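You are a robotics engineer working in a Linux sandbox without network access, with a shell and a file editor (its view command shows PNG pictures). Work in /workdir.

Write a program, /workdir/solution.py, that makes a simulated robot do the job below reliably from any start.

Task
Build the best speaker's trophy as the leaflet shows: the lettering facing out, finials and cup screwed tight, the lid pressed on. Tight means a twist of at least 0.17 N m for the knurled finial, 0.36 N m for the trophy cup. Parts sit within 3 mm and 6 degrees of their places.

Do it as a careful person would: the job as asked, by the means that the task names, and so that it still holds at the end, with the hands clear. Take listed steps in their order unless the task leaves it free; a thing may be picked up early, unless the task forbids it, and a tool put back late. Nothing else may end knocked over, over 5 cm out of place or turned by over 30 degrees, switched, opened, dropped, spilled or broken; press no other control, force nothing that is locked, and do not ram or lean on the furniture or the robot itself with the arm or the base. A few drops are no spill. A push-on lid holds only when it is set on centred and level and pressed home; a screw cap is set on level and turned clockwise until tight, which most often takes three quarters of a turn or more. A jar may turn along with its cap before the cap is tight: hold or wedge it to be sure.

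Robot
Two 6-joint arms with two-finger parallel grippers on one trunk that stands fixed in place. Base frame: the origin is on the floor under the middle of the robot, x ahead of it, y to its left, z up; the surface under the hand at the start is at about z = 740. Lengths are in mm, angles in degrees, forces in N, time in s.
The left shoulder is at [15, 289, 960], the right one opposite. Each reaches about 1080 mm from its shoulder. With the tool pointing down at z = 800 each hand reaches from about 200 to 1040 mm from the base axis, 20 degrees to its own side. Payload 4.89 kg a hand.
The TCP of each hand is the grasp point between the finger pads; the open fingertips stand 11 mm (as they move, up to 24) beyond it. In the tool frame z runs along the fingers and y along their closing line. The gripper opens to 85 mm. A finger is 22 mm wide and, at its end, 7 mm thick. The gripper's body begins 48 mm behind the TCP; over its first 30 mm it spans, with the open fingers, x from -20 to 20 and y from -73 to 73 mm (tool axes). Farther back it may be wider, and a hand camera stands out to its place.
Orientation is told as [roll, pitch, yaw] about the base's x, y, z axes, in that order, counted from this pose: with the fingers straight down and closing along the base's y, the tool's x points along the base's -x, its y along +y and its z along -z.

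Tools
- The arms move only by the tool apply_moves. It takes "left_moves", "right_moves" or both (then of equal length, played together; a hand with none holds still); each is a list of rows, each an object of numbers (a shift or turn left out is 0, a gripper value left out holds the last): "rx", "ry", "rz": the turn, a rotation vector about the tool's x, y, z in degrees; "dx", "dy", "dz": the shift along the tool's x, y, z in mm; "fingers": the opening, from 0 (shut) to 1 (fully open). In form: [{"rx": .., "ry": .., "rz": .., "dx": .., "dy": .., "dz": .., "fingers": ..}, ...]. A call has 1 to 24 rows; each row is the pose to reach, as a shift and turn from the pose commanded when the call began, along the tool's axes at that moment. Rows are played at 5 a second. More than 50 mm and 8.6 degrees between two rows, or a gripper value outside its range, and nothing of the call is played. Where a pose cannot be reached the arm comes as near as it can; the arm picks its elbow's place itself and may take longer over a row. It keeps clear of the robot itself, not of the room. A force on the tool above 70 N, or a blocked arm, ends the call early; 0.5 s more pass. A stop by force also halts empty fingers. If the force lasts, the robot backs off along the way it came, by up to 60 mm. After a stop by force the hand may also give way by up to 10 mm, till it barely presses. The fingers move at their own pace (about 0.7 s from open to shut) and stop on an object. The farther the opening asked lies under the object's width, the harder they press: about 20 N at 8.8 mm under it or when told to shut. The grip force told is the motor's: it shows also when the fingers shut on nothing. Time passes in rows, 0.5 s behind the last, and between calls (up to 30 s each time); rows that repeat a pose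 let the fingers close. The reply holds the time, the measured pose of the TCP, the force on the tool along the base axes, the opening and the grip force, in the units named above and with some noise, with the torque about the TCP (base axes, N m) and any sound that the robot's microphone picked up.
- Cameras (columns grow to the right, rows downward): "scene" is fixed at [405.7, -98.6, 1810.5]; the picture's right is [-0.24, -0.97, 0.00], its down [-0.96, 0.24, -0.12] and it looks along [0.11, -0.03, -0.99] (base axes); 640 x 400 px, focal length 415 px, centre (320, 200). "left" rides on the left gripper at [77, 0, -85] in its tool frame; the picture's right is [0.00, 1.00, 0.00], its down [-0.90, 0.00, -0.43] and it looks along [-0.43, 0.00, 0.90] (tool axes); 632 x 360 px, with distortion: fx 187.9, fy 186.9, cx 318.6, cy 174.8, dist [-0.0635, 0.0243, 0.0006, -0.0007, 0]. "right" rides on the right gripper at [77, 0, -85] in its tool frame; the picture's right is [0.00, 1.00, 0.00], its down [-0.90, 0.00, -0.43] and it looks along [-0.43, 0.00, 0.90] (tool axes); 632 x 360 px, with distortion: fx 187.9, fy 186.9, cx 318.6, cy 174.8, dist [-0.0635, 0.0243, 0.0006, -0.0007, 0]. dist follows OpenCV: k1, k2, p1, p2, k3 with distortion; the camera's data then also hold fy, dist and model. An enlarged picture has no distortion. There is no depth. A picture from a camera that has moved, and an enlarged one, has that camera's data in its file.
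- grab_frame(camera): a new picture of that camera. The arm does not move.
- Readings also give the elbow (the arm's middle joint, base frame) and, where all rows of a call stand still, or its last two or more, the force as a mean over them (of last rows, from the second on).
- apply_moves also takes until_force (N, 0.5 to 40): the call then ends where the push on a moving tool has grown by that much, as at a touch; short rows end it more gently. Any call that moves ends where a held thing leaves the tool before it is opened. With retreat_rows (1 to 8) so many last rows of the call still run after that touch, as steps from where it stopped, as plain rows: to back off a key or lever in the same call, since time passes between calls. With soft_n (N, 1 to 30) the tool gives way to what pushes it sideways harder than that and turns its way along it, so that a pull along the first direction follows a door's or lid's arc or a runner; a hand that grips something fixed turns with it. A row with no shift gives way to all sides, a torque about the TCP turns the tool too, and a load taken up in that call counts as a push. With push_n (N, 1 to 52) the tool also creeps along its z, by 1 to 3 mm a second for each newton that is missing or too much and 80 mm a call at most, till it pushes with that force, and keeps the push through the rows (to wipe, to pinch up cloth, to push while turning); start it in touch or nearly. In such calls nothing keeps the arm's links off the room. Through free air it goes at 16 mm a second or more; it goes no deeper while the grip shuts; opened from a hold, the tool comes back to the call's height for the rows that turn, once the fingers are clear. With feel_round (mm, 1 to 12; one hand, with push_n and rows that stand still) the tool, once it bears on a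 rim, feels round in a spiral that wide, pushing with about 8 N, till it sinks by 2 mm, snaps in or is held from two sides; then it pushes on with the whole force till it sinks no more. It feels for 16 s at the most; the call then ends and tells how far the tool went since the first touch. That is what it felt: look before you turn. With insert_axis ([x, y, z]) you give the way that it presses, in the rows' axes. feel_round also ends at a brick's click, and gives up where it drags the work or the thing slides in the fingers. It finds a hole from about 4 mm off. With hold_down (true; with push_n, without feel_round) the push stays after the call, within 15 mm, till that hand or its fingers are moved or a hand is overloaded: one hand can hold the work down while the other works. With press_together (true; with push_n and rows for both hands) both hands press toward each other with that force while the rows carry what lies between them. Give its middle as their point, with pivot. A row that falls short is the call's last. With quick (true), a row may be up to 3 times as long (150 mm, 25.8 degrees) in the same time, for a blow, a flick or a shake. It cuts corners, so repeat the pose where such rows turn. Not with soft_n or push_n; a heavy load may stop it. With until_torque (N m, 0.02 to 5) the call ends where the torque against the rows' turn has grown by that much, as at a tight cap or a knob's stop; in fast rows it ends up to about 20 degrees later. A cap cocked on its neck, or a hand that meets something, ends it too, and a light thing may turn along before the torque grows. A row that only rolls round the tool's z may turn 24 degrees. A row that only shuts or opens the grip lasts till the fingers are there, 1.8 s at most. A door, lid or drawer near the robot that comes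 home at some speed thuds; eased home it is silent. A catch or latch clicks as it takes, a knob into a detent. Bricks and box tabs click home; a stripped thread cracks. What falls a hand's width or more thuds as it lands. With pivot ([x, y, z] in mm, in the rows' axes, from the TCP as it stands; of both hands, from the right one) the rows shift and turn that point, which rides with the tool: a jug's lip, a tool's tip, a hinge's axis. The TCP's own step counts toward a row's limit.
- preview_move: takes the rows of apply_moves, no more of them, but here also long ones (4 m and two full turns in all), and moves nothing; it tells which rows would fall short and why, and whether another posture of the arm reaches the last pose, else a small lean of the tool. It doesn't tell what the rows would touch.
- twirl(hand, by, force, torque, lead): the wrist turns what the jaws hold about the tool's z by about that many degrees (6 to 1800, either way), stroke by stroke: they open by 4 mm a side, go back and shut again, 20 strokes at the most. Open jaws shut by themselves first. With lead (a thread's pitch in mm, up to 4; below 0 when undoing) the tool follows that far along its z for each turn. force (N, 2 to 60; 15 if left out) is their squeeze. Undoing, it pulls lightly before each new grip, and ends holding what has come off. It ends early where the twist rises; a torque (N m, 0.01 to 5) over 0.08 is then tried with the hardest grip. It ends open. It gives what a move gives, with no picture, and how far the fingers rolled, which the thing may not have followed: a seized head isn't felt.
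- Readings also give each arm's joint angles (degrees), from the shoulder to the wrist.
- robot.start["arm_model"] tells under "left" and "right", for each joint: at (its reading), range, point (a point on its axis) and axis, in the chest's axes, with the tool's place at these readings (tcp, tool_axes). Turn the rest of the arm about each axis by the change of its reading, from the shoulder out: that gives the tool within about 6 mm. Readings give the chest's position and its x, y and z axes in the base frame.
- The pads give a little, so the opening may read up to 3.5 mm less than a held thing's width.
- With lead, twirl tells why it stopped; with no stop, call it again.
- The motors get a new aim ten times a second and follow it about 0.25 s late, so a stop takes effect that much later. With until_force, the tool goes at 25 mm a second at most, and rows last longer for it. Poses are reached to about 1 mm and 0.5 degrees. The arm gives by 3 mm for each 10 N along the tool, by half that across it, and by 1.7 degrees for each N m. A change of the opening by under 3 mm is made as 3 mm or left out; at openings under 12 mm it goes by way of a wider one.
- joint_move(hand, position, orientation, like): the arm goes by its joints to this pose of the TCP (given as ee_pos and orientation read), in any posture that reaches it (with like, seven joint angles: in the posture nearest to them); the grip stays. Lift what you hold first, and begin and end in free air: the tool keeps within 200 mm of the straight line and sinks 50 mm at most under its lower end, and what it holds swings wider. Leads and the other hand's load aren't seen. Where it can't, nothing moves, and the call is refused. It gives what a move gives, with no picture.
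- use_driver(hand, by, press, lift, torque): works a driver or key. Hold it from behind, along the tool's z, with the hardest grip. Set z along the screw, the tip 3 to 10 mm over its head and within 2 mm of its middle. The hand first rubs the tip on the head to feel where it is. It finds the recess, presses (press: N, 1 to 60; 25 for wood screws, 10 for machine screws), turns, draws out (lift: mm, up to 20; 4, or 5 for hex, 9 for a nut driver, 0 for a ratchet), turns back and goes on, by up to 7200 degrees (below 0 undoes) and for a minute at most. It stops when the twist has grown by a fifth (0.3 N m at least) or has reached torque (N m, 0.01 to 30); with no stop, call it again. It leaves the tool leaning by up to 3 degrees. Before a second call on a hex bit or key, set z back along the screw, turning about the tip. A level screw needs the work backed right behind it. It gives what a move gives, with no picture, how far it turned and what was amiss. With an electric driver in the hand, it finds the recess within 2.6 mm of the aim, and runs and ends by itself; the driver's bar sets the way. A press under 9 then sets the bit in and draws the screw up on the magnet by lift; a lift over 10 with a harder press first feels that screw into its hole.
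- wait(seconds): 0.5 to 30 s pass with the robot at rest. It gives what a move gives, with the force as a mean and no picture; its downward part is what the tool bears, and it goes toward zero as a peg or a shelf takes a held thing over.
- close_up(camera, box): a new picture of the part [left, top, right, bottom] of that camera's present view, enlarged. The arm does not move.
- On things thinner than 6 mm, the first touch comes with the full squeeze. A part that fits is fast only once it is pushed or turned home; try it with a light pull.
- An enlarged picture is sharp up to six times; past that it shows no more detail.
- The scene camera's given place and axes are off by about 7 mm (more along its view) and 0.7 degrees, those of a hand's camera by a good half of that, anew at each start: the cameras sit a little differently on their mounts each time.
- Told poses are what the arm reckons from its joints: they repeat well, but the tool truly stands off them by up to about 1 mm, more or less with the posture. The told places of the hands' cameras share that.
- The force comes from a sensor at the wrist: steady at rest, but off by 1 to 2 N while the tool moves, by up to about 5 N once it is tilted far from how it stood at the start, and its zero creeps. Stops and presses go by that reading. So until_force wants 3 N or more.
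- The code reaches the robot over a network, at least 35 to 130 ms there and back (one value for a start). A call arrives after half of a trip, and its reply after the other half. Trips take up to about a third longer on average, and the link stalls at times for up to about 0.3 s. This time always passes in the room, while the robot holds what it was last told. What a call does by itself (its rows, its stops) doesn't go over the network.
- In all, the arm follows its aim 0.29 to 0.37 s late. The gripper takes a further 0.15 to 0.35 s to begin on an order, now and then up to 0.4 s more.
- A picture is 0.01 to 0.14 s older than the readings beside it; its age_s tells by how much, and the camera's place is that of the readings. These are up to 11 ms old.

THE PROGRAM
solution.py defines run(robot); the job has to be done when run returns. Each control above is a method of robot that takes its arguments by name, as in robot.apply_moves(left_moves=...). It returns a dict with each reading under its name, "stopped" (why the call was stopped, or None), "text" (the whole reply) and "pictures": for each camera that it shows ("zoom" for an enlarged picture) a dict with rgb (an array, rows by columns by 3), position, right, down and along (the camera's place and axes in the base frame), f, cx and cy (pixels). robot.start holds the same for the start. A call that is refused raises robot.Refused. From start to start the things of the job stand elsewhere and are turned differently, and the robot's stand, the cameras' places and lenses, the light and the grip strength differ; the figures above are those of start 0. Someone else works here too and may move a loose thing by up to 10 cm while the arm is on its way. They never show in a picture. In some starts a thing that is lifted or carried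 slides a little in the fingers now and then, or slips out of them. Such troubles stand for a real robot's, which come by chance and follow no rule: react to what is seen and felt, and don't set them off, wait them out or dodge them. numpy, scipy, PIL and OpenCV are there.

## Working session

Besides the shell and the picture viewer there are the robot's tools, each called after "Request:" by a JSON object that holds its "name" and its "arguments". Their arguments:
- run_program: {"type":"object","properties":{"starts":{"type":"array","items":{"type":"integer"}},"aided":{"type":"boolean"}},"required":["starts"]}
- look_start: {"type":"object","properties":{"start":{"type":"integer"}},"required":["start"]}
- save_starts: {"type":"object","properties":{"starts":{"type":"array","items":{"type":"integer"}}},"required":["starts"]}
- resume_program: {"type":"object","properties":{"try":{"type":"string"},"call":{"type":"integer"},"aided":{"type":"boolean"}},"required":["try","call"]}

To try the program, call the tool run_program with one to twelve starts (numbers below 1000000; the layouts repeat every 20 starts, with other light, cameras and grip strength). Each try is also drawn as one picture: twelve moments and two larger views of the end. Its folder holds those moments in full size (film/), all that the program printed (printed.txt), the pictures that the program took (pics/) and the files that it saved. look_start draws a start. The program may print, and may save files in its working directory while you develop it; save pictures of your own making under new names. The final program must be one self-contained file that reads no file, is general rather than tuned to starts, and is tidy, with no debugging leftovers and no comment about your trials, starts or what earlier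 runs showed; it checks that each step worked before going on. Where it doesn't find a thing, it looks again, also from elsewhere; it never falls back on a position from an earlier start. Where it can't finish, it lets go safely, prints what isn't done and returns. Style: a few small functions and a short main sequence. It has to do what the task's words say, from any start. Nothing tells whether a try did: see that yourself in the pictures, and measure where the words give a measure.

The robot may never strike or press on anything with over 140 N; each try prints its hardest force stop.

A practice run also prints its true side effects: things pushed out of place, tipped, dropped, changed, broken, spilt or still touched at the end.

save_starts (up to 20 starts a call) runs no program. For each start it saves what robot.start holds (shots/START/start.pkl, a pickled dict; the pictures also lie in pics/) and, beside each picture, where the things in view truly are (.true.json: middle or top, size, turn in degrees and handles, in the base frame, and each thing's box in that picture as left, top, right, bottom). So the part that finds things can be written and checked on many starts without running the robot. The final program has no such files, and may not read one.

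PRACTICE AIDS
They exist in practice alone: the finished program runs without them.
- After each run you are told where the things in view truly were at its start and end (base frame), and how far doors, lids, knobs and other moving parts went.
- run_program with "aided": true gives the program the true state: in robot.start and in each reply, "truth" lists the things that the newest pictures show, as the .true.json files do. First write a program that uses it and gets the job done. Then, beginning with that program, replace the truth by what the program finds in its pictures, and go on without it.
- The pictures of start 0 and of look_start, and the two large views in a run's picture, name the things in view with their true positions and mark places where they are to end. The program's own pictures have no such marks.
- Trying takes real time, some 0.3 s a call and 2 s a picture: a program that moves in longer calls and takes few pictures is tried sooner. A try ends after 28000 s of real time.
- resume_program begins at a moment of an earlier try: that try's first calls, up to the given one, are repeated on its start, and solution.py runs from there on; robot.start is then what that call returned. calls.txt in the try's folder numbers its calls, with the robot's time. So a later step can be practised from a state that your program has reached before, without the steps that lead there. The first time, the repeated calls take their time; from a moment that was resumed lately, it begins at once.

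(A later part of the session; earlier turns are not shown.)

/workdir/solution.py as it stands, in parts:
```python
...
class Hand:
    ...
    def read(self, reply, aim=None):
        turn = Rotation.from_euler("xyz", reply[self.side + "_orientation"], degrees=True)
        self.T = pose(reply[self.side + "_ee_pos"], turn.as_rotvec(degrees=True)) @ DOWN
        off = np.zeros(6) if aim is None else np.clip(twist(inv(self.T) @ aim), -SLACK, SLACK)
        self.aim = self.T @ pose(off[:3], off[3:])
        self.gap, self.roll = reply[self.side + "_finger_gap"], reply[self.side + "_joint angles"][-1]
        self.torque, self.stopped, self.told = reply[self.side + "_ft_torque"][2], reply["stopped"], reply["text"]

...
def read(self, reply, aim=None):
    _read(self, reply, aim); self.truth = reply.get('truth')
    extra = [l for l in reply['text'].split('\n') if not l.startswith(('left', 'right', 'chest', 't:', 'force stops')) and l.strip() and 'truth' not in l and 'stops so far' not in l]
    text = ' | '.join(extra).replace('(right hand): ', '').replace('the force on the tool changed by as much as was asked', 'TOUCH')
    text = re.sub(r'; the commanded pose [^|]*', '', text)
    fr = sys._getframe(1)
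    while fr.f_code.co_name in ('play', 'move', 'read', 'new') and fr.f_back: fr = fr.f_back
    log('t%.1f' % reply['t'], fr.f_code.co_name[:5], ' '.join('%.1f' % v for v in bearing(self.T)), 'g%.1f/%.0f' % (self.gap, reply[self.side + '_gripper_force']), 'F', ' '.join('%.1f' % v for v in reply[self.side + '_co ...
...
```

```bash
cd /workdir; cat src/50_job.py src/60_main.py; cat dev/build.py dev/dbg.py
```

```text
# ---------------------------------------------------------------- the bench

# A part meets its place `entry` above it and comes to rest `proud` above it until it is screwed or pressed home.
# It is held across `width`, with the fingertips at the height `tip` and the tool tilted by `tilt`;
# a slanted grip, which only serves to shift it, takes it round the height `hold`.
Part = namedtuple("Part", "entry proud width tip tilt hold")
PARTS = {
    "plate": Part(9, 0, 4, 14, 0, 28),
    "bubble": Part(12, 0, 8, 20, 0, 39),
    "foot": Part(104, 0, 40, 1.3, 28, 16),
    "column": Part(94, 0, 30, 32, 0, 40),
    "shelf": Part(26, 0, 52, 1.5, 0, 16),
    "finial": Part(14, 6, 25, 4, 0, 16),
    "riser": Part(33, 0, 34, 3, 0, 16),
    "cup": Part(11, 3, 53, 30, 0, 46),
    "lid": Part(7, 1, 21, 17, 0, 44),
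}
LEAFLET = [
    ("plate", (0, -33, 31)), ("bubble", (0, 12, 16)), ("foot", (-55, 12, 28)), ("foot", (55, 12, 28)),
    ("column", (-55, 12, 38)), ("column", (55, 12, 38)), ("shelf", (0, 12, 106)), ("finial", (-55, 12, 118)),
    ("finial", (55, 12, 118)), ("riser", (0, 12, 118)), ("cup", (0, 12, 140)), ("lid", (0, 12, 191.5)),
]
LOOKOUTS = [(aimed((465, -120, 1200), 0, 5), (128, 10, 508, 224))] + [
    (facing(np.array([x, y, 760]), 0, tilt, 520), (208, 104, 428, 228)) for x, y, tilt in (
        (440, -340, -20), (690, -340, -5), (690, 50, -5), (440, 50, -20))] + [
    (facing(np.array([310, -100, 760]), 0, -35, 520), (158, 84, 478, 265))]
SPOTS = [np.array([x, y]) for x in range(320, 660, 30) for y in range(-440, 180, 30)
         if 360 < norm((x, y) - SHOULDER[:2]) < 780]
PLAY = 16
CUP_LEAD = 10
SEEN = 0.5


def turns(name):
    """The turns about its axis that leave a part looking the same."""
    return range(0, 360, PERIOD.get(name, 15))


def sides(name):
    """The headings from which a part can be held."""
    return range(0, 360, 180 if name in PERIOD else 15)


def proper_grips(name):
    """The tool's poses, in the part's frame, in which it can mount the part."""
    part = PARTS[name]
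    ahead, corner = (3.5, 11) if part.tilt else (0, 0)
    grip = aimed((ahead, 0, part.tip), 0, -part.tilt) @ pose((corner, 0, -fingertip(part.width)))
    return [spin(yaw) @ grip for yaw in sides(name)]


def slanted_grips(thing, table, slants):
    """Ways to lift a part with the tool slanted against its axis: the part's pose and the tool's."""
    part, reversible = PARTS[thing.name], not thing.upright and thing.name != "finial"
    for rest in [thing.T, thing.T @ pose(2 * thing.shape.middle, (180, 0, 0))][:1 + reversible]:
        for yaw, slant in product(sides(thing.name) if thing.upright else (0, 180), np.outer(slants, (-1, 1)).flat):
            T = rest @ aimed((0, 0, part.hold), yaw, slant) @ pose((0, 0, 9 - fingertip(part.width)))
            if T[2, 2] < -0.65:
                lowest = moved(T, oblong(22, 1, fingertip(part.width)))[:, 2].min()
                yield rest, raised(T, max(table + 2 - lowest, 0))


def clearance(T, gap, things):
    """How far the gripper and the wrist stay from the things while they come straight down to T."""
    points = np.vstack([moved(thing.T, thing.shape.skin) for thing in things])
    wrist = min(norm(points - joint, axis=1).min() for joint in posture(T)[1]) - 75
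    points = points[norm(points[:, :2] - T[:2, 3], axis=1) < 230]
    points = moved(inv(T), np.vstack([points - (0, 0, up) for up in (0, 15, 30, 50, 75)] + [T[:3, 3] - (0, 0, 500)]))
    return min(wrist, *[(points @ planes[:, :3].T + planes[:, 3]).max(1).min() for planes in gripper(gap)[1].planes])


class Bench:
    """The hand and what is known of the things before it. The load's pose is in the tool frame."""

    def __init__(self, hand):
        self.hand, self.table, self.todo = hand, 740.0, list(LEAFLET)
        self.things, self.leaflet, self.trophy, self.load, self.tried = [], [], None, None, []

    # ---- getting about

    def aloft(self, T):
        """T, raised until the hand and its load are over the top of everything."""
        top = max([self.table + 135] + [thing.points[:, 2].max() for thing in self.things])
        points = np.vstack([gripper(10)[1].points] + ([self.load.points] if self.load else []))
        low = min(moved(T, points)[:, 2].min(), posture(T)[1][:, 2].min() - 60)
        return raised(T, max(top + 35 - low, 0))

    def travel(self, T, gap=None):
        if not self.hand.move(self.aloft(self.hand.aim), self.aloft(T), T, step=(40, 40, 25), gap=gap):
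            raise Trouble(f"the arm did not get through: {self.hand.stopped}")

    def roomiest(self, options, tool, thing):
        """The option whose pose of the tool suits best for handling the thing, and the room round the hand there."""
        others, rated_options = [other for other in self.things + self.leaflet if other is not thing], []
        for option in options:
            T = tool(option)
            if reachable(T) and reachable(self.aloft(T)):
                room = min(clearance(T, PARTS[thing.name].width + PLAY, others), 15)
                repeats = sum(norm(twist(inv(T) @ earlier)) < 25 for earlier in self.tried)
                merit = room - abs(wrist_roll(T)) / 40 - abs(bearing(T)[4]) / 10 - 4 * repeats
                rated_options.append((merit, option, room))
        for _, option, room in sorted(rated_options, key=lambda rating: -rating[0])[:12]:
            if self.hand.can_go(self.aloft(tool(option)), tool(option)):
                return option, room
        return None, -np.inf

    # ---- looking

    def around(self, thing):
        """What may hide parts of the thing from the camera."""
        held = [] if self.load in (None, thing) else [(self.load.shape, self.hand.T @ self.load.T)]
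        return held + [(other.shape, other.T) for other in self.things if other is not thing]

    def overlook(self, roll):
        """Pictures that cover the table; each roll of the hand shows it a little differently."""
        for T, box in LOOKOUTS:
            self.travel(T @ spin(roll))
            yield self.hand.picture(box)

    def look_from(self, thing, yaw, tilt=15):
        """A slanting look at the thing along this heading; a steeper one where the arm has no room for that."""
        poses = [self.aloft(facing(thing.middle, np.clip(yaw, -100, 110), tilt - less, 300)) for less in (0, 20, 40)]
        self.travel(next(filter(self.hand.can_go, poses), poses[-1]))
        return self.hand.look(thing.middle, 2 * thing.shape.radius + 40)

    def find_base(self):
        """Finds the base and looks at it from all sides, which sets the camera right."""
        hand, shape = self.hand, SHAPES["base"]
        for view in self.overlook(0):
            for base in best_apart(sightings([view], "base", shape, pose((0, 0, self.table))), ["base"]):
                point, views = moved(base.T, (0, 0, 50)), []
                for side in ((-110, 0, 270), (-55, -25, 270), (0, 20, 310), (0, -30, 270), (65, 15, 310), (130, 0, 270)):
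                    self.travel(facing(point, *side))
                    views.append(hand.look(point, 200))
                base.T = calibrate(views, hand.lens, base.T)
                if min(agreement([view], shape, base.T, np.zeros((1, 3)), 2) for view in views) > SEEN:
                    self.things, self.trophy, self.table = [base], base, base.T[2, 3]
                    return
                hand.lens.mount, hand.lens.scale = np.eye(4), 1.0
        raise Trouble("the base was not found")

    def candidates(self, views, name):
        """The scored sightings of one kind of thing; the part that is due may also lie on its side."""
        shape, others = (self.trophy.shape, []) if name == "base" else (SHAPES[name], [(self.trophy.shape, self.trophy.T)])
        lying = name in ROLLING and name == self.todo[0][0]
        return [found for rest in rests(name, self.table, lying) for found in sightings(views, name, shape, rest, others)]

    def survey(self, roll=0):
        """Finds the trophy, the leaflet, the holder and the parts that are still to go on."""
        views = list(self.overlook(roll))
        self.leaflet = self.leaflet or list(leaflets(views[0], self.table))
        wanted = ["base", "holder"] + [name for name, _ in self.todo]
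        found = [sighting for name in sorted(set(wanted) - set(IN_HOLDER)) for sighting in self.candidates(views, name)]
        things = best_apart(found + [rated(views, self.trophy)], wanted)
        stood_aside = [thing for thing in self.things if thing.name in IN_HOLDER and thing.T[2, 3] < self.table + 1]
        self.things = [self.trophy] + stood_aside + [thing for thing in things if thing.name != "base"]
        for thing in things:
            if thing.name == "base":
                self.trophy.T = thing.T
            if thing.name == "holder":
                self.things += slotted(views, thing, set(wanted) - {other.name for other in stood_aside})
        for thing in things:
            if thing.name in ROLLING and thing.name == self.todo[0][0]:
                self.inspect(thing)

    def find(self, name):
        """A part of this name; if none is known, the table is searched again from other angles."""
        for roll in (20, -20, 0):
            if not any(thing.name == name for thing in self.things):
                self.survey(roll)
        for thing in self.things:
            if thing.name == name:
                return thing
        raise Trouble(f"no {name} was found")

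    def inspect(self, thing):
        """Tells from two close looks whether a round part stands or lies."""
        views = [self.look_from(thing, yaw, 0) for yaw in (-40, 50)]
        near = [found for found in self.candidates(views, thing.name) if norm(found[1].middle - thing.middle) < 25]
        for best in best_apart(near, [thing.name]):
            thing.T = best.T

    def sight(self, thing, reach, view=None, behind=()):
        """Looks at a thing closely and corrects its pose; it has to be seen within reach of where it was."""
        view = view or self.hand.look(thing.middle, 2 * (thing.shape.radius + reach))
        others = [*self.around(thing), *behind]
        T = search([view], thing.shape, thing.T, reach, others=others) if reach else thing.T
        T, score = fit([view], thing.shape, T, ON_TABLE, others)
        if score < SEEN:
            raise Trouble(f"the {thing.name} is not where it was")
        thing.T = T

    def read_face(self, thing):
        """Sights the plate or the bubble by its face; of the plate in its holder, notes the lettered side."""
        view = self.look_from(thing, wrapped(heading(thing.T) + 90, 180))
        self.sight(thing, 8, view)
        if thing.name == "plate" and thing.T[2, 3] > self.table + 1:
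            if (print_contrast(view, thing.T) > 0.15) != (moved(inv(thing.T), view.camera[:3, 3])[1] < 0):
                thing.T = thing.T @ spin(180)

    def look_at_place(self, name, place):
        """The part as it is seen at its place on the trophy, if it is there."""
        thing, square = Thing(name, self.trophy.T @ place), wrapped(heading(self.trophy.T) + 90, 180)
        for yaw in (square, square + 45, square - 45):
            view = self.look_from(thing, yaw)
            self.sight(self.trophy, 10, behind=[(thing.shape, self.trophy.T @ place)])
            thing.T, score = fit([view], thing.shape, self.trophy.T @ place, (1, 0.5, 3, 0.01, 4, 2),
                                 self.around(thing), self.trophy.T)
            if score > SEEN:
                return thing
        return None

    def view_of_load(self):
        T = self.hand.T @ self.load.T
        return self.hand.look(moved(T, self.load.shape.middle) - (0, 0, 8), 1.6 * self.load.shape.radius + 40)

    def has_slid(self):
        """Looks whether the load has slid in the fingers; if so, notes how it sits now."""
        if not self.holds():
            raise Trouble("the part slipped out of the fingers")
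        hand, shape, view = self.hand, self.load.shape, self.view_of_load()
        T, others = hand.T @ self.load.T, self.around(self.load)
        now = slide(view, shape, T, others, spin(heading(hand.T)))
        if now is not T:
            self.load.T = inv(hand.T) @ now
        return now is not T

    # ---- handling

    def holds(self):
        if self.load and self.hand.gap < 0.6 * PARTS[self.load.name].width:
            self.load = None
        return self.load is not None

    def take(self, thing, grip):
        """Closes the fingers on the thing, measures how it sits in them and lifts it a little."""
        hand, part = self.hand, PARTS[thing.name]
        self.tried.append(thing.T @ grip)
        self.travel(raised(thing.T @ grip, 45 if thing.name in IN_HOLDER else 85 - part.tip), part.width + 22)
        self.sight(thing, 3 if thing.name in IN_HOLDER else 20)
        T = thing.T @ grip
        hand.open_to(part.width + PLAY)
        if not hand.move(raised(T, hand.aim[2, 3] - T[2, 3] - 5), raised(T, 4), T, step=(5, 5, 2), until_force=6):
            raise Trouble(f"the hand met something on its way down to the {thing.name}")
        hand.open_to(0)
        if abs(hand.gap - part.width) > min(4, part.width / 3):
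            hand.open_to(part.width + PLAY)
            raise Trouble(f"the fingers missed the {thing.name}")
        self.things.remove(thing)
        self.load = Thing(thing.name, inv(grip))
        self.load.T[::2, 3] = (inv(hand.T) @ thing.T)[::2, 3]
        T, _ = fit([self.view_of_load()], thing.shape, hand.T @ self.load.T, (1.5, 0.01, 0.01, 0.001, 0.001, 0.001),
                   self.around(self.load), spin(heading(hand.T)))
        self.load.T = inv(hand.T) @ T
        hand.move(raised(hand.aim, 20), step=10)

    def mounting_grips(self, name):
        """The proper grips with which the arm also gets the part to the trophy."""
        return [grip for grip in proper_grips(name)
                if any(reachable(self.trophy.T @ spin(yaw) @ grip) for yaw in turns(name))]

    def best_grip(self, thing):
        """The best grip for mounting the part, and the room that it leaves."""
        return self.roomiest(self.mounting_grips(thing.name) * thing.upright, lambda grip: thing.T @ grip, thing)

    def shift(self, thing, room):
        """Moves a part to a free spot, upright if it can, provided that a slanted grip leaves more room."""
        righting, crosswise = [self.roomiest(slanted_grips(thing, self.table, slants), lambda way: way[1], thing)
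                               for slants in ((15, 30, 45), (90,))]
        way, more_room = righting if righting[1] > min(crosswise[1], 4) else crosswise
        if more_room <= room + 2:
            return thing
        thing.T = way[0]
        self.take(thing, inv(way[0]) @ way[1])
        return self.set_down()

    def pick(self, name):
        """Takes up a part; one that lies, is hemmed in or is too far away is first stood on a free spot."""
        thing = self.find(name)
        if name in IN_HOLDER:
            self.read_face(thing)
        grip, room = self.best_grip(thing)
< truncated lines 285-287 >
...hing = self.shift(thing, room)
                grip, room = self.best_grip(thing)
        if grip is None:
            raise Trouble(f"the {name} cannot be gripped where it is")
        self.take(thing, grip)

    def lower(self, T, entry):
        """Lowers the load toward T and eases it in where it catches; tells how far above T it is borne."""
        hand, height = self.hand, self.hand.T[2, 3] - T[2, 3]
        for _ in range(4):
            stages = [stage for stage in ((entry + 3, 4), (max(entry - 3, 3), 0.7), (3, 5), (-9, 0.7)) if stage[0] < height]
            hand.move(*[raised(T, level) for level, _ in stages], step=[step for _, step in stages], until_force=4)
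            caught = hand.T[2, 3] - T[2, 3]
            if caught > 1 and self.holds():
                hand.play([hand.aim] * 10, push_n=6, soft_n=1, insert_axis=(-hand.T[2, :3]).round(3).tolist())
            if not self.holds():
                raise Trouble("the part slipped out of the fingers")
            height = hand.T[2, 3] - T[2, 3]
            if height < 1 or caught - height < 1:
                break
            T = raised(hand.aim, -height)
        return height

    def best_place(self, position):
        """The load's pose on the base that leaves the most room round the hand."""
        name, grip = self.load.name, inv(self.load.T)
        places = [pose(position, (0, 0, yaw + CUP_LEAD * (name == "cup"))) for yaw in turns(name)]
        place, _ = self.roomiest(places, lambda place: self.trophy.T @ place @ grip, self.load)
        if place is None:
            raise Trouble(f"the place of the {name} is out of reach")
        return place

    def put(self, place):
        """Lowers the load into its place; where it catches, it tries again a little to either side."""
        hand, name, part = self.hand, self.load.name, PARTS[self.load.name]
        entry, seat = part.entry - part.proud, raised(place, part.proud)
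        for aside in (0, 1.2, -1.2, 2.4, -2.4):
            self.travel(self.aloft(self.trophy.T @ seat @ inv(self.load.T) @ pose((0, 70 * (name == "shelf"), 0))))
            self.sight(self.trophy, 6, hand.look(moved(self.trophy.T, place[:3, 3] * (0.5, 0, 0.7)), 190))
            if self.has_slid() and len(self.tried) < 4:
                raise Trouble(f"the {name} slid in the fingers")
            T = self.trophy.T @ seat @ inv(self.load.T) @ pose((aside, 0, 0))
            self.travel(self.aloft(T))
            hand.move(raised(T, entry + 10), step=12)
            if self.lower(T, entry) < np.clip(entry - 3.5, 2.5, 10):
                return
            hand.move(raised(hand.aim, T[2, 3] + entry + 10 - hand.aim[2, 3]), step=5)
        raise Trouble(f"the {name} did not go into its place")

    def let_go(self):
        """Opens the fingers and lifts them clear."""
        hand = self.hand
        if self.load:
            hand.open_to(PARTS[self.load.name].width + PLAY)
        self.load = None
        hand.move(raised(hand.aim, 50), step=20)

    def set_down(self):
        """Stands the load on a free spot; one that is held crosswise is laid so that it can be stood up next."""
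        hand, load, lying = self.hand, self.load, abs(self.load.T[2, 2]) < 0.3
        points = np.vstack([moved(thing.T, thing.shape.skin) for thing in self.things + self.leaflet])

        def merit(spot):
            room = (norm(points[:, :2] - spot, axis=1) - (points[:, 2] - self.table) / 3).min()
            return min(room - load.shape.radius, 60 + 40 * lying) - norm(spot - hand.T[:2, 3]) / 20

        spot, rest = pose((*max(SPOTS, key=merit), 0)), rests(load.name, self.table, lying)[-1]
        places, later = [spot @ spin(yaw) @ rest for yaw in range(0, 360, 30)], self.mounting_grips(load.name)
        places = [T for T in places if lying or any(reachable(T @ grip) for grip in later)] or places
        pivot = pose((0, 0, PARTS[load.name].hold))
        grip = pivot @ pose(turn=(0, 45 * lying, 0)) @ inv(load.T @ pivot)
        place, _ = self.roomiest(places, lambda T: T @ grip, load)
        if place is None:
            raise Trouble(f"there is no free spot for the {load.name}")
        self.travel(raised(place @ inv(load.T), 50))
        self.has_slid()
        self.lower(place @ inv(load.T), 4)
        self.let_go()
        self.things.insert(0, Thing(load.name, place))
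        return self.things[0]

    def empty_hand(self):
        try:
            if self.holds():
                self.set_down()
        except (Trouble, self.hand.robot.Refused) as trouble:
            print(f"While setting a part down: {trouble}.")
        self.let_go()


# ---------------------------------------------------------------- the job

# A thread takes about so many turns and is tight at the twist `tight`. It is tightened by `step` at a time;
# for a new grip the fingers go back by `stroke`, opened to `gap`.
Thread = namedtuple("Thread", "turns tight step stroke gap")
THREADS = {"finial": Thread(6, 0.17, 6, 340, 36), "cup": Thread(3, 0.36, 4, 180, 85)}


def wind(hand, thread, angle, pace, **guards):
    """Turns what stands between the fingers, stroke by stroke, until it stops; tells how far it went."""
    way, turned, height = np.sign(angle), 0, hand.T[2, 3]
    for _ in range(20):
        if way * hand.roll > ROLL_LIMIT - 8:
            start = raised(hand.T, height - turned / 360 - hand.T[2, 3] + 0.7)
            hand.turn(-way * thread.stroke, thread.gap, start, 23)
        turned += hand.turn(way * min(ROLL_LIMIT - way * hand.roll, abs(angle - turned)), 0, hand.aim, pace, **guards)
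        if hand.stopped or abs(angle - turned) < 10:
            break
    return turned


def screw(hand, thread):
    """Runs the part down its thread and tightens it step by step, until the twist is ample or grows no more."""
    zero, turned, felt = hand.torque, 0, [0]
    while len(felt) < 40 and felt[-1] < 1.45 * thread.tight and sum(np.array(felt) > thread.tight / 2) < 6:
        free_run = 360 * thread.turns - 30 - turned
        if free_run > 10 and felt[-1] < thread.tight / 2:
            turned += wind(hand, thread, free_run, 23, push_n=3, until_torque=thread.tight + 0.15)
        turned += wind(hand, thread, thread.step, 3)
        felt.append(hand.torque - zero)
    if len(felt) == 40 or turned < 300 * thread.turns:
        wind(hand, thread, -turned - 90, 23, push_n=3)
        raise Trouble("the thread did not run tight")
    print(f"Screwed down by {turned:.0f} degrees; the twist at rest was {max(felt):.2f} N m.")


def press(hand):
    """Presses the lid down, harder and harder, until it snaps home."""
    for force in (8, 16, 24, 32, 40, 50):
        hand.play([hand.aim] * 5, push_n=force)
        if "heard: snap" in hand.told:
            hand.move(raised(hand.aim, 0.3 * force), step=3)
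            return
    raise Trouble("the lid did not snap home")


def check(bench, name, place):
    """Makes sure by sight that the part sits in its place, and counts it to the trophy."""
    thing = bench.look_at_place(name, place)
    if not PARTS[name].proud:
        if thing is None:
            raise Trouble(f"the {name} is not seen in its place")
        off = twist(inv(bench.trophy.T @ place) @ thing.T)
        if norm(off[:3]) > 3 or norm(off[3:5]) > 5:
            raise Trouble(f"the {name} sits askew")
    bench.trophy.shape = bench.trophy.shape.joined(SHAPES[name], place)


def recover(bench, name, place):
    """Empties the hand and looks round anew, also for a part that was left on the trophy."""
    left_behind = place is not None and not bench.holds()
    bench.empty_hand()
    bench.survey()
    thing = bench.look_at_place(name, raised(place, PARTS[name].proud)) if left_behind else None
    if thing:
        bench.things.insert(0, thing)


def mount(bench, name, position):
    """One step of the leaflet; after any trouble it starts the step anew."""
    bench.tried = []
    for _ in range(7):
        place = None
        try:
            bench.pick(name)
            place = bench.best_place(position)
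            bench.put(place)
            if name in THREADS:
                screw(bench.hand, THREADS[name])
            if name == "lid":
                press(bench.hand)
            bench.let_go()
            check(bench, name, place @ spin(-CUP_LEAD * (name == "cup")))
            return
        except (Trouble, bench.hand.robot.Refused) as trouble:
            print(f"Trying the {name} again: {trouble}.")
            recover(bench, name, place)
    raise Trouble(f"the {name} could not be mounted")


def run(robot):
    bench = Bench(Hand(robot, "right"))
    try:
        Hand(robot, "left").move(aimed((380, 470, 1100), 0))
        bench.find_base()
        bench.survey()
        while bench.todo:
            mount(bench, *bench.todo[0])
            bench.todo.pop(0)
        print("The trophy is built.")
    except Exception as trouble:
        print(f"Stopped: {trouble}. Not done: {', '.join(name for name, _ in bench.todo)}.")
        bench.empty_hand()
    bench.hand.move(raised(bench.aloft(bench.hand.aim), 30))
import glob,sys
parts=sorted(glob.glob('/workdir/src/*.py'))
src=''.join(open(f).read() for f in parts)
open('/workdir/dev/sol.py','w').write(src)
extra=''.join('\n\n'+open(f).read() for f in sys.argv[1:])
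open('/workdir/solution.py','w').write(src+extra)
import pickle, time, traceback, re, sys
np.set_printoptions(precision=2, suppress=True, linewidth=200)
LOG = open('log.txt', 'w')
PICS = []
def log(*a):
    print(*a, file=LOG, flush=True)
def draw(view, items, name):
    im = np.clip(view.rgb, 0, 255).astype(np.uint8).copy()
    for shape, T, col in items:
        for u, v in view.outline(shape, T, (), 5)[2]:
            im[int(round(v)), int(round(u))] = col
    cv2.imwrite(name, im[..., ::-1])
def shape_name(shape):
    return next((n for n, s in SHAPES.items() if s is shape), 'trophy')
def report(tag, view, shape, T0, R, score, axes):
    draw(view, [(shape, R, (255, 0, 255))], f'n{len(PICS) - 1:03d}_{tag}_{shape_name(shape)}.jpg')
    log('  #', len(PICS) - 1, tag, shape_name(shape), '%.2f' % score, 'd', (axes[:3, :3].T @ (moved(R, shape.middle) - moved(T0, shape.middle))).round(1), 'yaw %.1f' % wrapped(heading(R) - heading(T0)), 'rot %.1f' % norm(twist(inv(T0) @ R)[3:5]))
_fit = fit
def fit(views, shape, T, spread, others=(), axes=np.eye(4), reaches=(8, 5, 3, 2, 2)):
    R, score = _fit(views, shape, T, spread, others, axes, reaches)
    fr = sys._getframe(1); who = fr.f_code.co_name
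    if who in ('sight', 'take', 'look_at_place'):
        report({'look_at_place': 'check'}.get(who, who), views[0], shape, fr.f_locals['thing'].T if who == 'sight' else T, R, score, axes)
    return R, score
_slide = slide
def slide(view, shape, T, others, level):
    R = _slide(view, shape, T, others, level)
    report('still' if R is T else 'SLID', view, shape, T, R, agreement([view], shape, R, np.zeros((1, 3)), 2, others)[0], level)
    return R
_read = Hand.read
def read(self, reply, aim=None):
    _read(self, reply, aim); self.truth = reply.get('truth')
    extra = [l for l in reply['text'].split('\n') if not l.startswith(('left', 'right', 'chest', 't:', 'force stops')) and l.strip() and 'truth' not in l and 'stops so far' not in l]
    text = ' | '.join(extra).replace('(right hand): ', '').replace('the force on the tool changed by as much as was asked', 'TOUCH')
    text = re.sub(r'; the commanded pose [^|]*', '', text)
    fr = sys._getframe(1)
    while fr.f_code.co_name in ('play', 'move', 'read', 'new') and fr.f_back: fr = fr.f_back
    log('t%.1f' % reply['t'], fr.f_code.co_name[:5], ' '.join('%.1f' % v for v in bearing(self.T)), 'g%.1f/%.0f' % (self.gap, reply[self.side + '_gripper_force']), 'F', ' '.join('%.1f' % v for v in reply[self.side + '_contact_force']), 'Q', ' '.join('%.2f' % v for v in reply[self.side + '_ft_torque']), 'j%.0f' % self.roll, ('!! ' + text[:500]) if text else '')
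Hand.read = read
def picture(self, box):
    reply = self.robot.close_up(camera=self.side, box=[int(side) for side in box])
    p = reply['pictures']['zoom']
    PICS.append(dict(pic={k: v for k, v in p.items() if k != 'rgb'}, n=len(PICS), T=self.T, gap=self.gap, truth=reply.get('truth'), t=reply.get('t'), mount=self.lens.mount, scale=self.lens.scale))
    pickle.dump(PICS, open('pics.pkl', 'wb'))
    return View(p, self.lens, self.T, gripper(round(self.gap))[0])
Hand.picture = picture
def traced(owner, name, show=lambda *a: '', before=None):
    old = getattr(owner, name) if owner else globals()[name]
    def new(*a, **k):
        if before: log('  #>', name, before(*a))
        try:
            r = old(*a, **k)
        except Exception as e:
            if not getattr(e, 'logged', 0): log('  # TROUBLE in', name, e if isinstance(e, Trouble) else traceback.format_exc())
            e.logged = 1
            raise
        if show: log('  #', name, show(r, *a))
        return r
    setattr(owner, name, new) if owner else globals().__setitem__(name, new)
traced(Bench, 'find_base', lambda r, b: (twist(b.hand.lens.mount), round(b.hand.lens.scale, 4), twist(b.trophy.T)))
traced(Bench, 'survey', lambda r, b, *a: ' '.join('%s(%.0f,%.0f)' % (t.name, *t.middle[:2]) + '!' * int(t.T[2, 2] < .9) for t in b.things + b.leaflet))
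traced(Bench, 'lower', lambda r, *a: '%.1f' % r)
traced(Bench, 'roomiest', lambda r, b, o, tool, *a: 'room %.1f %s' % (r[1], None if r[0] is None else bearing(tool(r[0])).round(0)))
traced(Bench, 'set_down', lambda r, *a: twist(r.T), lambda *a: '')
traced(Bench, 'take', None, lambda b, t, g: (t.name, t.middle.round(1)))
traced(None, 'print_contrast', lambda r, *a: '%.2f' % r)
def true_yaw(hand):
    near = [t for t in (hand.truth or []) if t['name'] in ('knurled finial', 'trophy cup', 'trophy base') and norm(np.array(t['centre'][:2]) - hand.T[:2, 3]) < 14]
    return ' '.join('%s %.1f z%.2f' % (t['name'][-3:], t['yaw'], t['centre'][2]) for t in near)
traced(None, 'wind', lambda r, hand, *a: '%.0f q%.2f %s' % (r, hand.torque, true_yaw(hand)))
for _n in ('pick', 'put'): traced(Bench, _n)
for _n in ('screw', 'press', 'check', 'recover'): traced(None, _n)
_mount = mount
def mount(bench, name, position):
    log('=====', name, position)
    pickle.dump(dict(things=[(t.name, t.T) for t in bench.things], leaflet=[t.T for t in bench.leaflet], lens=bench.hand.lens.__dict__, table=bench.table, left=len(bench.todo)), open(f'state{12 - len(bench.todo)}.pkl', 'wb'))
    return _mount(bench, name, position)
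_best_apart = best_apart
def best_apart(found, wanted):
    found = list(found); r = _best_apart(found, wanted)
    log('  # scores', ' '.join('%s%.2f' % (t.name[:3], s) + '*' * any(t is k for k in r) for s, t in sorted(found, key=lambda f: -f[0]) if s > 0.3 and (any(t is k for k in r) or not any(t.name == k.name and norm(t.middle - k.middle) < 8 for k in r))))
    return r

_can = Hand.can_go
def can_go(self, *st):
    r = _can(self, *st)
    if not r: log('  # NOGO', bearing(st[-1]).round())
    return r
Hand.can_go = can_go
```

```bash
cd /workdir; sed -n 272,295p src/50_job.py; cat dev/x11.py; cat dev/x9.py; cat dev/t17.py; cat dev/t18.py; cat dev/load.py dev/ed.py dev/dry.py; cat dev/ev.sh
```

```text
        way, more_room = righting if righting[1] > min(crosswise[1], 4) else crosswise
        if more_room <= room + 2:
            return thing
        thing.T = way[0]
        self.take(thing, inv(way[0]) @ way[1])
        return self.set_down()

    def pick(self, name):
        """Takes up a part; one that lies, is hemmed in or is too far away is first stood on a free spot."""
        thing = self.find(name)
        if name in IN_HOLDER:
            self.read_face(thing)
        grip, room = self.best_grip(thing)
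        for _ in range(1 if thing.upright else 2):
            if room < 1:
                thing = self.shift(thing, room)
                grip, room = self.best_grip(thing)
        if grip is None:
            raise Trouble(f"the {name} cannot be gripped where it is")
        self.take(thing, grip)

    def lower(self, T, entry):
        """Lowers the load toward T and eases it in where it catches; tells how far above T it is borne."""
        hand, height = self.hand, self.hand.T[2, 3] - T[2, 3]
TRUE = {'plate': 'engraved plate', 'bubble': 'speech bubble', 'cup': 'trophy cup', 'lid': 'trophy lid'}
def fumble(b, rng):
    hand, name = b.hand, b.load.name
    a = rng.uniform(0, 2 * np.pi); way = np.array([np.cos(a), np.sin(a), 0])
    tilt = {'plate': rng.uniform(0, 6), 'bubble': rng.uniform(0, 6), 'cup': rng.uniform(8, 30), 'lid': rng.uniform(30, 48)}.get(name, rng.uniform(12, 28))
    A = raised(hand.aim, rng.uniform(15, 70))
    hand.move(A, step=35)
    A = A @ pose(turn=np.array([way[0], way[1] * (1 if name != 'lid' else 3), 0]) / norm([way[0], way[1] * (1 if name != 'lid' else 3)]) * tilt)
    hand.move(A)
    side = rng.uniform(0, 8 if name in IN_HOLDER else 14)
    rows = hand.rows([pose(way * side * k + (0, 0, 10 * k)) @ A for k in range(1, 6)])
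    rows[0]['fingers'] = (PARTS[name].width + 8) / 85
    hand.read(hand.robot.apply_moves(right_moves=rows)); b.load = None
    hand.move(raised(hand.aim, 30))
def run(robot):
    b = Bench(Hand(robot, 'right')); hand = b.hand
    Hand(robot, 'left').move(aimed((380, 470, 1100), 0))
    b.find_base(); b.survey()
    rng = np.random.default_rng(int(abs(b.trophy.T[0, 3] * 1000)))
    for name in ('bubble', 'plate', 'cup', 'lid'):
        try:
            b.tried = []; b.pick(name); fumble(b, rng)
        except Trouble as e:
            print(name, e); b.let_go()
    log('SURVEY', len(PICS))
    list(b.overlook(0))
    tr = {t['name']: t for p in PICS[-6:] for t in p['truth']}
    for name, full in TRUE.items():
        t = tr.get(full)
        if t:
            log('LOOK', name, len(PICS), t)
            th = Thing(name, pose(np.array(t['centre']) - SHAPES[name].middle))
            try:
                for yaw in (-40, 50): b.look_from(th, yaw, 0)
            except Trouble as e: print(e)
_put = Bench.put
DONE = set()
def put(self, place):
    name, step, hand = self.load.name, len(self.todo), self.hand
    if step not in DONE:
        DONE.add(step)
        rng = np.random.default_rng(int(abs(hand.T[0, 3] * 1000)))
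        if name in ('plate', 'bubble', 'cup', 'lid'):
            self.travel(self.aloft(self.trophy.T @ place @ inv(self.load.T)))
            raise Trouble('forced slide')
        if name in ROLLING:
            way = self.trophy.middle - hand.T[:3, 3]; way[2] = 0; far = norm(way); way = way / far
            if far < 230: way = moved(spin(rng.choice([90, -90])), way)
            A = raised(hand.aim, rng.uniform(40, 110)) @ pose(turn=(0, rng.uniform(12, 28) * rng.choice([-1, 1]), 0))
            hand.move(A, step=35)
            rows = [dict(zip(('dx', 'dy', 'dz'), (A[:3, :3].T @ (way * 8 * k + (0, 0, 5 * k))).round(2).tolist())) for k in range(1, 6)]
            rows[0]['fingers'] = (PARTS[name].width + 8) / 85
            hand.read(hand.robot.apply_moves(right_moves=rows)); hand.open_to(0)
            raise Trouble('forced drop')
    return _put(self, place)
Bench.put = put
from load import *
import re
for name in sys.argv[1:]:
    ims=[];lab=[]
    for d in sorted(glob.glob('../runs/025*')):
        P=load(d); m=re.search(r'LOOK %s (\d+) (.*)'%name,open(d+'/log.txt').read()); t=eval(m[2]); n=int(m[1])
        print(name,d[-3:],t['centre'],t['yaw'],t['tilt'])
        if t['tilt']>3:
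            ims+=[Image.open(P[n+1]['file']).convert('RGB').crop((116,0,516,360))]; lab+=[name+d[-3:]]
    globals().setdefault('A',[]).extend(ims); globals().setdefault('B',[]).extend(lab)
mont(A,'/tmp/m.png',5,B,0.7)
from load import *
import re
pal=np.array([[120,110,90],[255,210,0],[0,0,255],[220,220,220],[170,50,20]],np.uint8); ims=[]
for d in ('113','114','117','118'):
    d='../runs/025_start'+d; P=load(d); lens=lens_of(P); L=open(d+'/log.txt').read(); n=int(re.search(r'SURVEY (\d+)',L)[1])
    t=eval(re.search(r'LOOK plate \d+ (.*)',L)[1]); c=np.array(t['centre'])
    for k in (0,3):
        v=view(P[n+k],lens); u,w=v.project(c+(0,-30,0)).astype(int); u=np.clip(u,85,632-85); w=np.clip(w,60,v.rgb.shape[0]-60)
        ims+=[a[w-60:w+60,u-85:u+85] for a in (v.rgb.astype(np.uint8),pal[v.colours])]
mont(ims,'/tmp/m.png',4,None,1.8)
import pickle,glob,sys,time
from sol import *
from mont import mont
from PIL import Image
np.set_printoptions(precision=2,suppress=True,linewidth=220)
NAMES = {'trophy base':'base','plate holder':'holder','column foot':'foot','trophy column':'column','marble shelf':'shelf','short riser':'riser','knurled finial':'finial','trophy cup':'cup','trophy lid':'lid','engraved plate':'plate','speech bubble':'bubble'}
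def load(d,tint=None):
    P=pickle.load(open(d+'/pics.pkl','rb')); F=sorted(glob.glob(d+'/pics/*zoom.png'),key=lambda f:int(f.split('/')[-1].split('_')[0]))[-len(P):]
    for p,f in zip(P,F): p['file']=f
    return P
def view(p,lens):
    return View(dict(p['pic'],rgb=np.array(Image.open(p['file']).convert('RGB'))),lens,p['T'],gripper(round(p['gap']))[0])
def lens_of(P,cal=True):
    lens=Lens(); view(P[0],lens)
    if cal: lens.mount,lens.scale=P[-1]['mount'],P[-1]['scale']
    return lens
def truth(p):
    return [(NAMES[t['name']],pose(t['centre'][:2]+[t['foot_top_z'][0]],(0,0,t['yaw'])),t) for t in p['truth'] if t['name'] in NAMES]
def draw(v,items,scale=1):
    im=np.clip(v.rgb,0,255).astype(np.uint8)
    im=cv2.resize(im,None,fx=scale,fy=scale,interpolation=cv2.INTER_CUBIC)
    for shape,T,*o in items:
        for u,w in v.outline(shape,T,o[0] if o else (),4)[2]:
            im[int((w+.5)*scale),int((u+.5)*scale)]=(255,0,255)
    return im
def sub(path, *pairs):
    p='/workdir/src/'+path; s=open(p).read()
    for a,b in zip(pairs[::2],pairs[1::2]):
        assert s.count(a)==1,(s.count(a),a)
        s=s.replace(a,b)
    open(p,'w').write(s)
def between(path,a,b,new):
    p='/workdir/src/'+path; s=open(p).read()
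    i=s.index(a); j=s.index(b,i) if b else len(s)
    open(p,'w').write(s[:i]+new+s[j:])
import json,sol
from load import *
class Fake:
    class Refused(Exception): pass
    def __init__(s):
        s.T={'right':aimed((559,-377,1066),0),'left':aimed((550,110,1053),0)}; s.gap=85; s.yaw=0; s.t=0; s.width=0; s.turned=0; s.low=0; s.start=s.reply(); s.maxroll=0; s.stretch=0; s.leaf=99
    def reply(s,stopped=None,text=''):
        r=dict(stopped=stopped,text=text)
        for k,T in s.T.items():
            j1=posture(T)[0]
            r.update({k+'_ee_pos':T[:3,3],k+'_orientation':Rotation.from_matrix((T@DOWN)[:3,:3]).as_euler('xyz',degrees=True),k+'_finger_gap':s.gap,k+'_ft_torque':[0,0,max(s.turned-s.need+10,0)*0.03 if hasattr(s,'need') else 0],k+'_joint angles':[j1,0,j1-s.yaw] if k=='right' else [0,0,0]})
        return r
    def apply_moves(s,**k):
        side='right' if 'right_moves' in k else 'left'; T0=last=s.T[side]; assert len(k[side+'_moves'])<=24
        for r in k[side+'_moves']:
            T=T0@pose([r[a] for a in('dx','dy','dz')],[r[a] for a in('rx','ry','rz')]); d=twist(inv(last)@T)
            assert norm(d[:3])<50 and (norm(d[3:])<8.6 or norm(d[:5])<0.05 and abs(d[5])<=24),d
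            if side=='right':
                dy=wrapped(heading(T)-heading(last)); s.yaw+=dy
                s.stretch=max(s.stretch,norm(posture(T)[1][0]-SHOULDER))
                if b.leaflet and T[0,3]>600:
                    pl=SHAPES['leaflet'].planes[0]; pts=moved(inv(b.leaflet[0].T)@T,gripper(50)[1].points)
                    s.leaf=min(s.leaf,(pts@pl[:,:3].T+pl[:,3]).max(1).min())
                if 'fingers' in r: s.gap=max(r['fingers']*85,s.width)
                if sys._getframe(2).f_code.co_name=='turn' and k[side+'_moves'][0].get('fingers')==0: s.turned-=dy
            last=s.T[side]=T; s.t+=.2; s.maxroll=max(s.maxroll,abs(s.reply()['right_joint angles'][-1]))
        s.t+=.8
        return s.reply(text='heard: snap')
    def preview_move(s,**k): return dict(text='ok')
def layout(n):
    th={}; lf=[]
    for c in ('scene','left','right'):
        for t in json.load(open(f'../shots/{n}/pics/000_{c}.true.json'))['things']:
            if t['name'] in NAMES: th[t['name'],tuple(t['centre'])]=Thing(NAMES[t['name']],pose(t['centre'][:2]+[t['foot_top_z'][0]],(0,0,t['yaw'])))
            elif t['name']=='leaflet': lf=[Thing('leaflet',pose(t['centre'][:2]+[740],(0,0,t['yaw']))@pose((0,-89,0)))]
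    return list(th.values()),lf
Bench.sight=lambda *a,**k:True; Bench.has_slid=lambda *a:False; Hand.look=lambda *a:None
def rf(s,th): s.look_from(th,wrapped(heading(th.T)+90,180))
Bench.read_face=rf
sol.print=lambda *a:None if 'Screwed' in a[0] else print(*a)
sol.fit=lambda v,shape,T,*a,**k:(T,1)
ro=Bench.roomiest
def r(s,*a):
    o=ro(s,*a); global row; who=sys._getframe(1).f_code.co_name
    row+={'best_grip':' ','best_place':'/','shift':'~','set_down':'_'}[who]+('%s'%a[2].name[:3] if who=='best_grip' else '')+'%.0f'%o[1]
    if who=='shift' and o[0] is not None: row+='(%.0f)'%bearing(o[0][1])[4]
    return o
Bench.roomiest=r
if __name__=='__main__':
  for n in map(int,sys.argv[1:]):
    R=Fake(); b=Bench(Hand(R,'right')); b.things,b.leaflet=layout(n); b.trophy=[t for t in b.things if t.name=='base'][0]; row=''; t0=time.time()
    for name,pos in LEAFLET:
        if not any(t.name==name for t in b.things): row+=' MISSING '+name; continue
        R.width=PARTS[name].width; R.turned=0; R.need=2149 if name=='finial' else 1079
        mount(b,name,pos)
    print(n,row.replace('15','*'),'t%.0f j%.0f d%.0f leaf%.0f cpu%.0f'%(R.t,R.maxroll,R.stretch,R.leaf,time.time()-t0),flush=True)
#!/bin/bash
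# one line per run: lower heights, troubles
for d in "$@"; do echo "$d: $(grep -E '=====|# lower|TROUBLE|SLID|# wind [0-9-]{3}|NOGO|snap|#> set_down' $d/log.txt | sed -E 's/===== (...).*/|\1/; s/ *# lower //; s/ *# TROUBLE in (\w+) .*/T:\1/; s/ *# ([0-9]+) SLID.* d (\[.*\]).*rot (.*)/SLID\1\2r\3/; s/ *# wind ([0-9-]+).*/w\1/; s/.*NOGO.*/nogo/; s/.*F [^ ]+ [^ ]+ ([0-9]+).*snap.*/snap\1/; s/.*set_down.*/DOWN/' | tr -s ' ' | tr '\n' ' ')"; done
```

```bash
cd /workdir; sed -i 's/^CUP_LEAD = 10/CUP_LEAD = 7.5/' src/50_job.py; cp -r src src_run024; python dev/build.py; python -c "import ast;ast.parse(open('solution.py').read())"; ls runs | tail -30; ls runs/025_start112 | head -50; grep -n "SURVEY\|LOOK" runs/025_start11*/log.txt | cut -c1-330; nproc
```

```text
020_start91
020_start92
020_start95
020_start96
021_start95
022_start81
022_start91
022_start92
022_start95
023_start92
024_start100
024_start101
024_start102
024_start103
024_start104
024_start105
024_start106
024_start107
024_start108
024_start109
024_start110
024_start111
025_start112
025_start113
025_start114
025_start115
025_start116
025_start117
025_start118
025_start119
calls.txt
film
film.png
log.txt
n013_sight_bubble.jpg
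n014_sight_bubble.jpg
n015_take_bubble.jpg
n016_sight_plate.jpg
n017_sight_plate.jpg
n018_take_plate.jpg
n019_sight_cup.jpg
n020_take_cup.jpg
n021_sight_lid.jpg
n022_take_lid.jpg
pics
pics.pkl
printed.txt
solution.py
runs/025_start112/log.txt:83:SURVEY 23
runs/025_start112/log.txt:90:LOOK plate 29 {'name': 'engraved plate', 'centre': [660.0, -62.0, 761.0], 'size': [70.0, 4.0, 34.0], 'yaw': -116.0, 'tilt': 11, 'foot_top_z': [744.0, 778.0]}
runs/025_start112/log.txt:93:LOOK bubble 31 {'name': 'speech bubble', 'centre': [654.0, -175.0, 744.0], 'size': [44.0, 8.0, 54.0], 'yaw': -2.0, 'tilt': 90, 'foot_top_z': [740.0, 748.0]}
runs/025_start112/log.txt:96:LOOK cup 33 {'name': 'trophy cup', 'centre': [439.0, -174.0, 763.0], 'size': [79.0, 53.0, 58.0], 'yaw': 163.0, 'tilt': 75, 'foot_top_z': [724.0, 802.0]}
runs/025_start112/log.txt:99:LOOK lid 35 {'name': 'trophy lid', 'centre': [620.0, -237.0, 769.0], 'size': [55.0, 55.0, 58.0], 'yaw': 70.0, 'tilt': 0, 'foot_top_z': [740.0, 798.0]}
runs/025_start113/log.txt:82:SURVEY 23
runs/025_start113/log.txt:89:LOOK plate 29 {'name': 'engraved plate', 'centre': [711.0, -82.0, 758.0], 'size': [70.0, 4.0, 34.0], 'yaw': -94.0, 'tilt': 90, 'foot_top_z': [756.0, 760.0]}
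runs/025_start113/log.txt:92:LOOK bubble 31 {'name': 'speech bubble', 'centre': [769.0, -238.0, 757.0], 'size': [44.0, 8.0, 54.0], 'yaw': 137.0, 'tilt': 67, 'foot_top_z': [729.0, 786.0]}
runs/025_start113/log.txt:95:LOOK cup 33 {'name': 'trophy cup', 'centre': [590.0, -354.0, 763.0], 'size': [79.0, 53.0, 58.0], 'yaw': 168.0, 'tilt': 74, 'foot_top_z': [711.0, 815.0]}
runs/025_start113/log.txt:98:LOOK lid 35 {'name': 'trophy lid', 'centre': [678.0, -309.0, 769.0], 'size': [55.0, 55.0, 58.0], 'yaw': 169.0, 'tilt': 0, 'foot_top_z': [740.0, 798.0]}
runs/025_start114/log.txt:75:SURVEY 22
runs/025_start114/log.txt:82:LOOK plate 28 {'name': 'engraved plate', 'centre': [689.0, -75.0, 742.0], 'size': [70.0, 4.0, 34.0], 'yaw': -89.0, 'tilt': 90, 'foot_top_z': [740.0, 744.0]}
runs/025_start114/log.txt:85:LOOK bubble 30 {'name': 'speech bubble', 'centre': [639.0, -158.0, 771.0], 'size': [44.0, 8.0, 54.0], 'yaw': -97.0, 'tilt': 0, 'foot_top_z': [744.0, 798.0]}
runs/025_start114/log.txt:88:LOOK cup 32 {'name': 'trophy cup', 'centre': [375.0, -394.0, 769.0], 'size': [79.0, 53.0, 58.0], 'yaw': -61.0, 'tilt': 0, 'foot_top_z': [740.0, 798.0]}
runs/025_start114/log.txt:91:LOOK lid 34 {'name': 'trophy lid', 'centre': [630.0, -309.0, 769.0], 'size': [55.0, 55.0, 58.0], 'yaw': -4.0, 'tilt': 0, 'foot_top_z': [740.0, 798.0]}
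runs/025_start115/log.txt:82:SURVEY 23
runs/025_start115/log.txt:89:LOOK plate 29 {'name': 'engraved plate', 'centre': [755.0, -36.0, 742.0], 'size': [70.0, 4.0, 34.0], 'yaw': -92.0, 'tilt': 90, 'foot_top_z': [740.0, 744.0]}
runs/025_start115/log.txt:92:LOOK bubble 31 {'name': 'speech bubble', 'centre': [719.0, -183.0, 744.0], 'size': [44.0, 8.0, 54.0], 'yaw': 51.0, 'tilt': 90, 'foot_top_z': [740.0, 748.0]}
runs/025_start115/log.txt:95:LOOK cup 33 {'name': 'trophy cup', 'centre': [616.0, -294.0, 769.0], 'size': [79.0, 53.0, 58.0], 'yaw': 50.0, 'tilt': 0, 'foot_top_z': [740.0, 798.0]}
runs/025_start115/log.txt:98:LOOK lid 35 {'name': 'trophy lid', 'centre': [632.0, -442.0, 769.0], 'size': [55.0, 55.0, 58.0], 'yaw': -55.0, 'tilt': 0, 'foot_top_z': [740.0, 798.0]}
runs/025_start116/log.txt:82:SURVEY 23
runs/025_start116/log.txt:89:LOOK plate 29 {'name': 'engraved plate', 'centre': [703.0, -31.0, 758.0], 'size': [70.0, 4.0, 34.0], 'yaw': -92.0, 'tilt': 90, 'foot_top_z': [756.0, 760.0]}
runs/025_start116/log.txt:92:LOOK bubble 31 {'name': 'speech bubble', 'centre': [729.0, -137.0, 744.0], 'size': [44.0, 8.0, 54.0], 'yaw': -4.0, 'tilt': 90, 'foot_top_z': [740.0, 748.0]}
runs/025_start116/log.txt:95:LOOK cup 33 {'name': 'trophy cup', 'centre': [350.0, -18.0, 763.0], 'size': [79.0, 53.0, 58.0], 'yaw': 81.0, 'tilt': 74, 'foot_top_z': [711.0, 815.0]}
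runs/025_start116/log.txt:98:LOOK lid 35 {'name': 'trophy lid', 'centre': [586.0, -270.0, 769.0], 'size': [55.0, 55.0, 58.0], 'yaw': -86.0, 'tilt': 0, 'foot_top_z': [740.0, 798.0]}
runs/025_start117/log.txt:74:SURVEY 22
runs/025_start117/log.txt:81:LOOK plate 28 {'name': 'engraved plate', 'centre': [704.0, -52.0, 773.0], 'size': [70.0, 4.0, 34.0], 'yaw': -84.0, 'tilt': 0, 'foot_top_z': [756.0, 790.0]}
runs/025_start117/log.txt:84:LOOK bubble 30 {'name': 'speech bubble', 'centre': [706.0, -135.0, 771.0], 'size': [44.0, 8.0, 54.0], 'yaw': -84.0, 'tilt': 0, 'foot_top_z': [744.0, 798.0]}
runs/025_start117/log.txt:87:LOOK cup 32 {'name': 'trophy cup', 'centre': [551.0, -342.0, 763.0], 'size': [79.0, 53.0, 58.0], 'yaw': -85.0, 'tilt': 74, 'foot_top_z': [725.0, 801.0]}
runs/025_start117/log.txt:90:LOOK lid 34 {'name': 'trophy lid', 'centre': [446.0, -480.0, 769.0], 'size': [55.0, 55.0, 58.0], 'yaw': -41.0, 'tilt': 0, 'foot_top_z': [740.0, 798.0]}
runs/025_start118/log.txt:82:SURVEY 23
runs/025_start118/log.txt:89:LOOK plate 29 {'name': 'engraved plate', 'centre': [725.0, -40.0, 767.0], 'size': [70.0, 4.0, 34.0], 'yaw': -95.0, 'tilt': 11, 'foot_top_z': [744.0, 791.0]}
runs/025_start118/log.txt:92:LOOK bubble 31 {'name': 'speech bubble', 'centre': [641.0, -161.0, 744.0], 'size': [44.0, 8.0, 54.0], 'yaw': -22.0, 'tilt': 90, 'foot_top_z': [740.0, 748.0]}
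runs/025_start118/log.txt:95:LOOK cup 33 {'name': 'trophy cup', 'centre': [601.0, -379.0, 763.0], 'size': [79.0, 53.0, 58.0], 'yaw': -179.0, 'tilt': 74, 'foot_top_z': [715.0, 812.0]}
runs/025_start118/log.txt:98:LOOK lid 35 {'name': 'trophy lid', 'centre': [715.0, -383.0, 769.0], 'size': [55.0, 55.0, 58.0], 'yaw': 172.0, 'tilt': 0, 'foot_top_z': [740.0, 798.0]}
runs/025_start119/log.txt:82:SURVEY 23
runs/025_start119/log.txt:89:LOOK plate 29 {'name': 'engraved plate', 'centre': [696.0, -130.0, 758.0], 'size': [70.0, 4.0, 34.0], 'yaw': -102.0, 'tilt': 90, 'foot_top_z': [756.0, 760.0]}
runs/025_start119/log.txt:92:LOOK bubble 31 {'name': 'speech bubble', 'centre': [686.0, -214.0, 771.0], 'size': [44.0, 8.0, 54.0], 'yaw': -91.0, 'tilt': 0, 'foot_top_z': [744.0, 798.0]}
runs/025_start119/log.txt:95:LOOK cup 33 {'name': 'trophy cup', 'centre': [530.0, -311.0, 769.0], 'size': [79.0, 53.0, 58.0], 'yaw': -166.0, 'tilt': 0, 'foot_top_z': [740.0, 798.0]}
runs/025_start119/log.txt:98:LOOK lid 35 {'name': 'trophy lid', 'centre': [619.0, -365.0, 769.0], 'size': [55.0, 55.0, 58.0], 'yaw': 1.0, 'tilt': 0, 'foot_top_z': [740.0, 798.0]}
2
```

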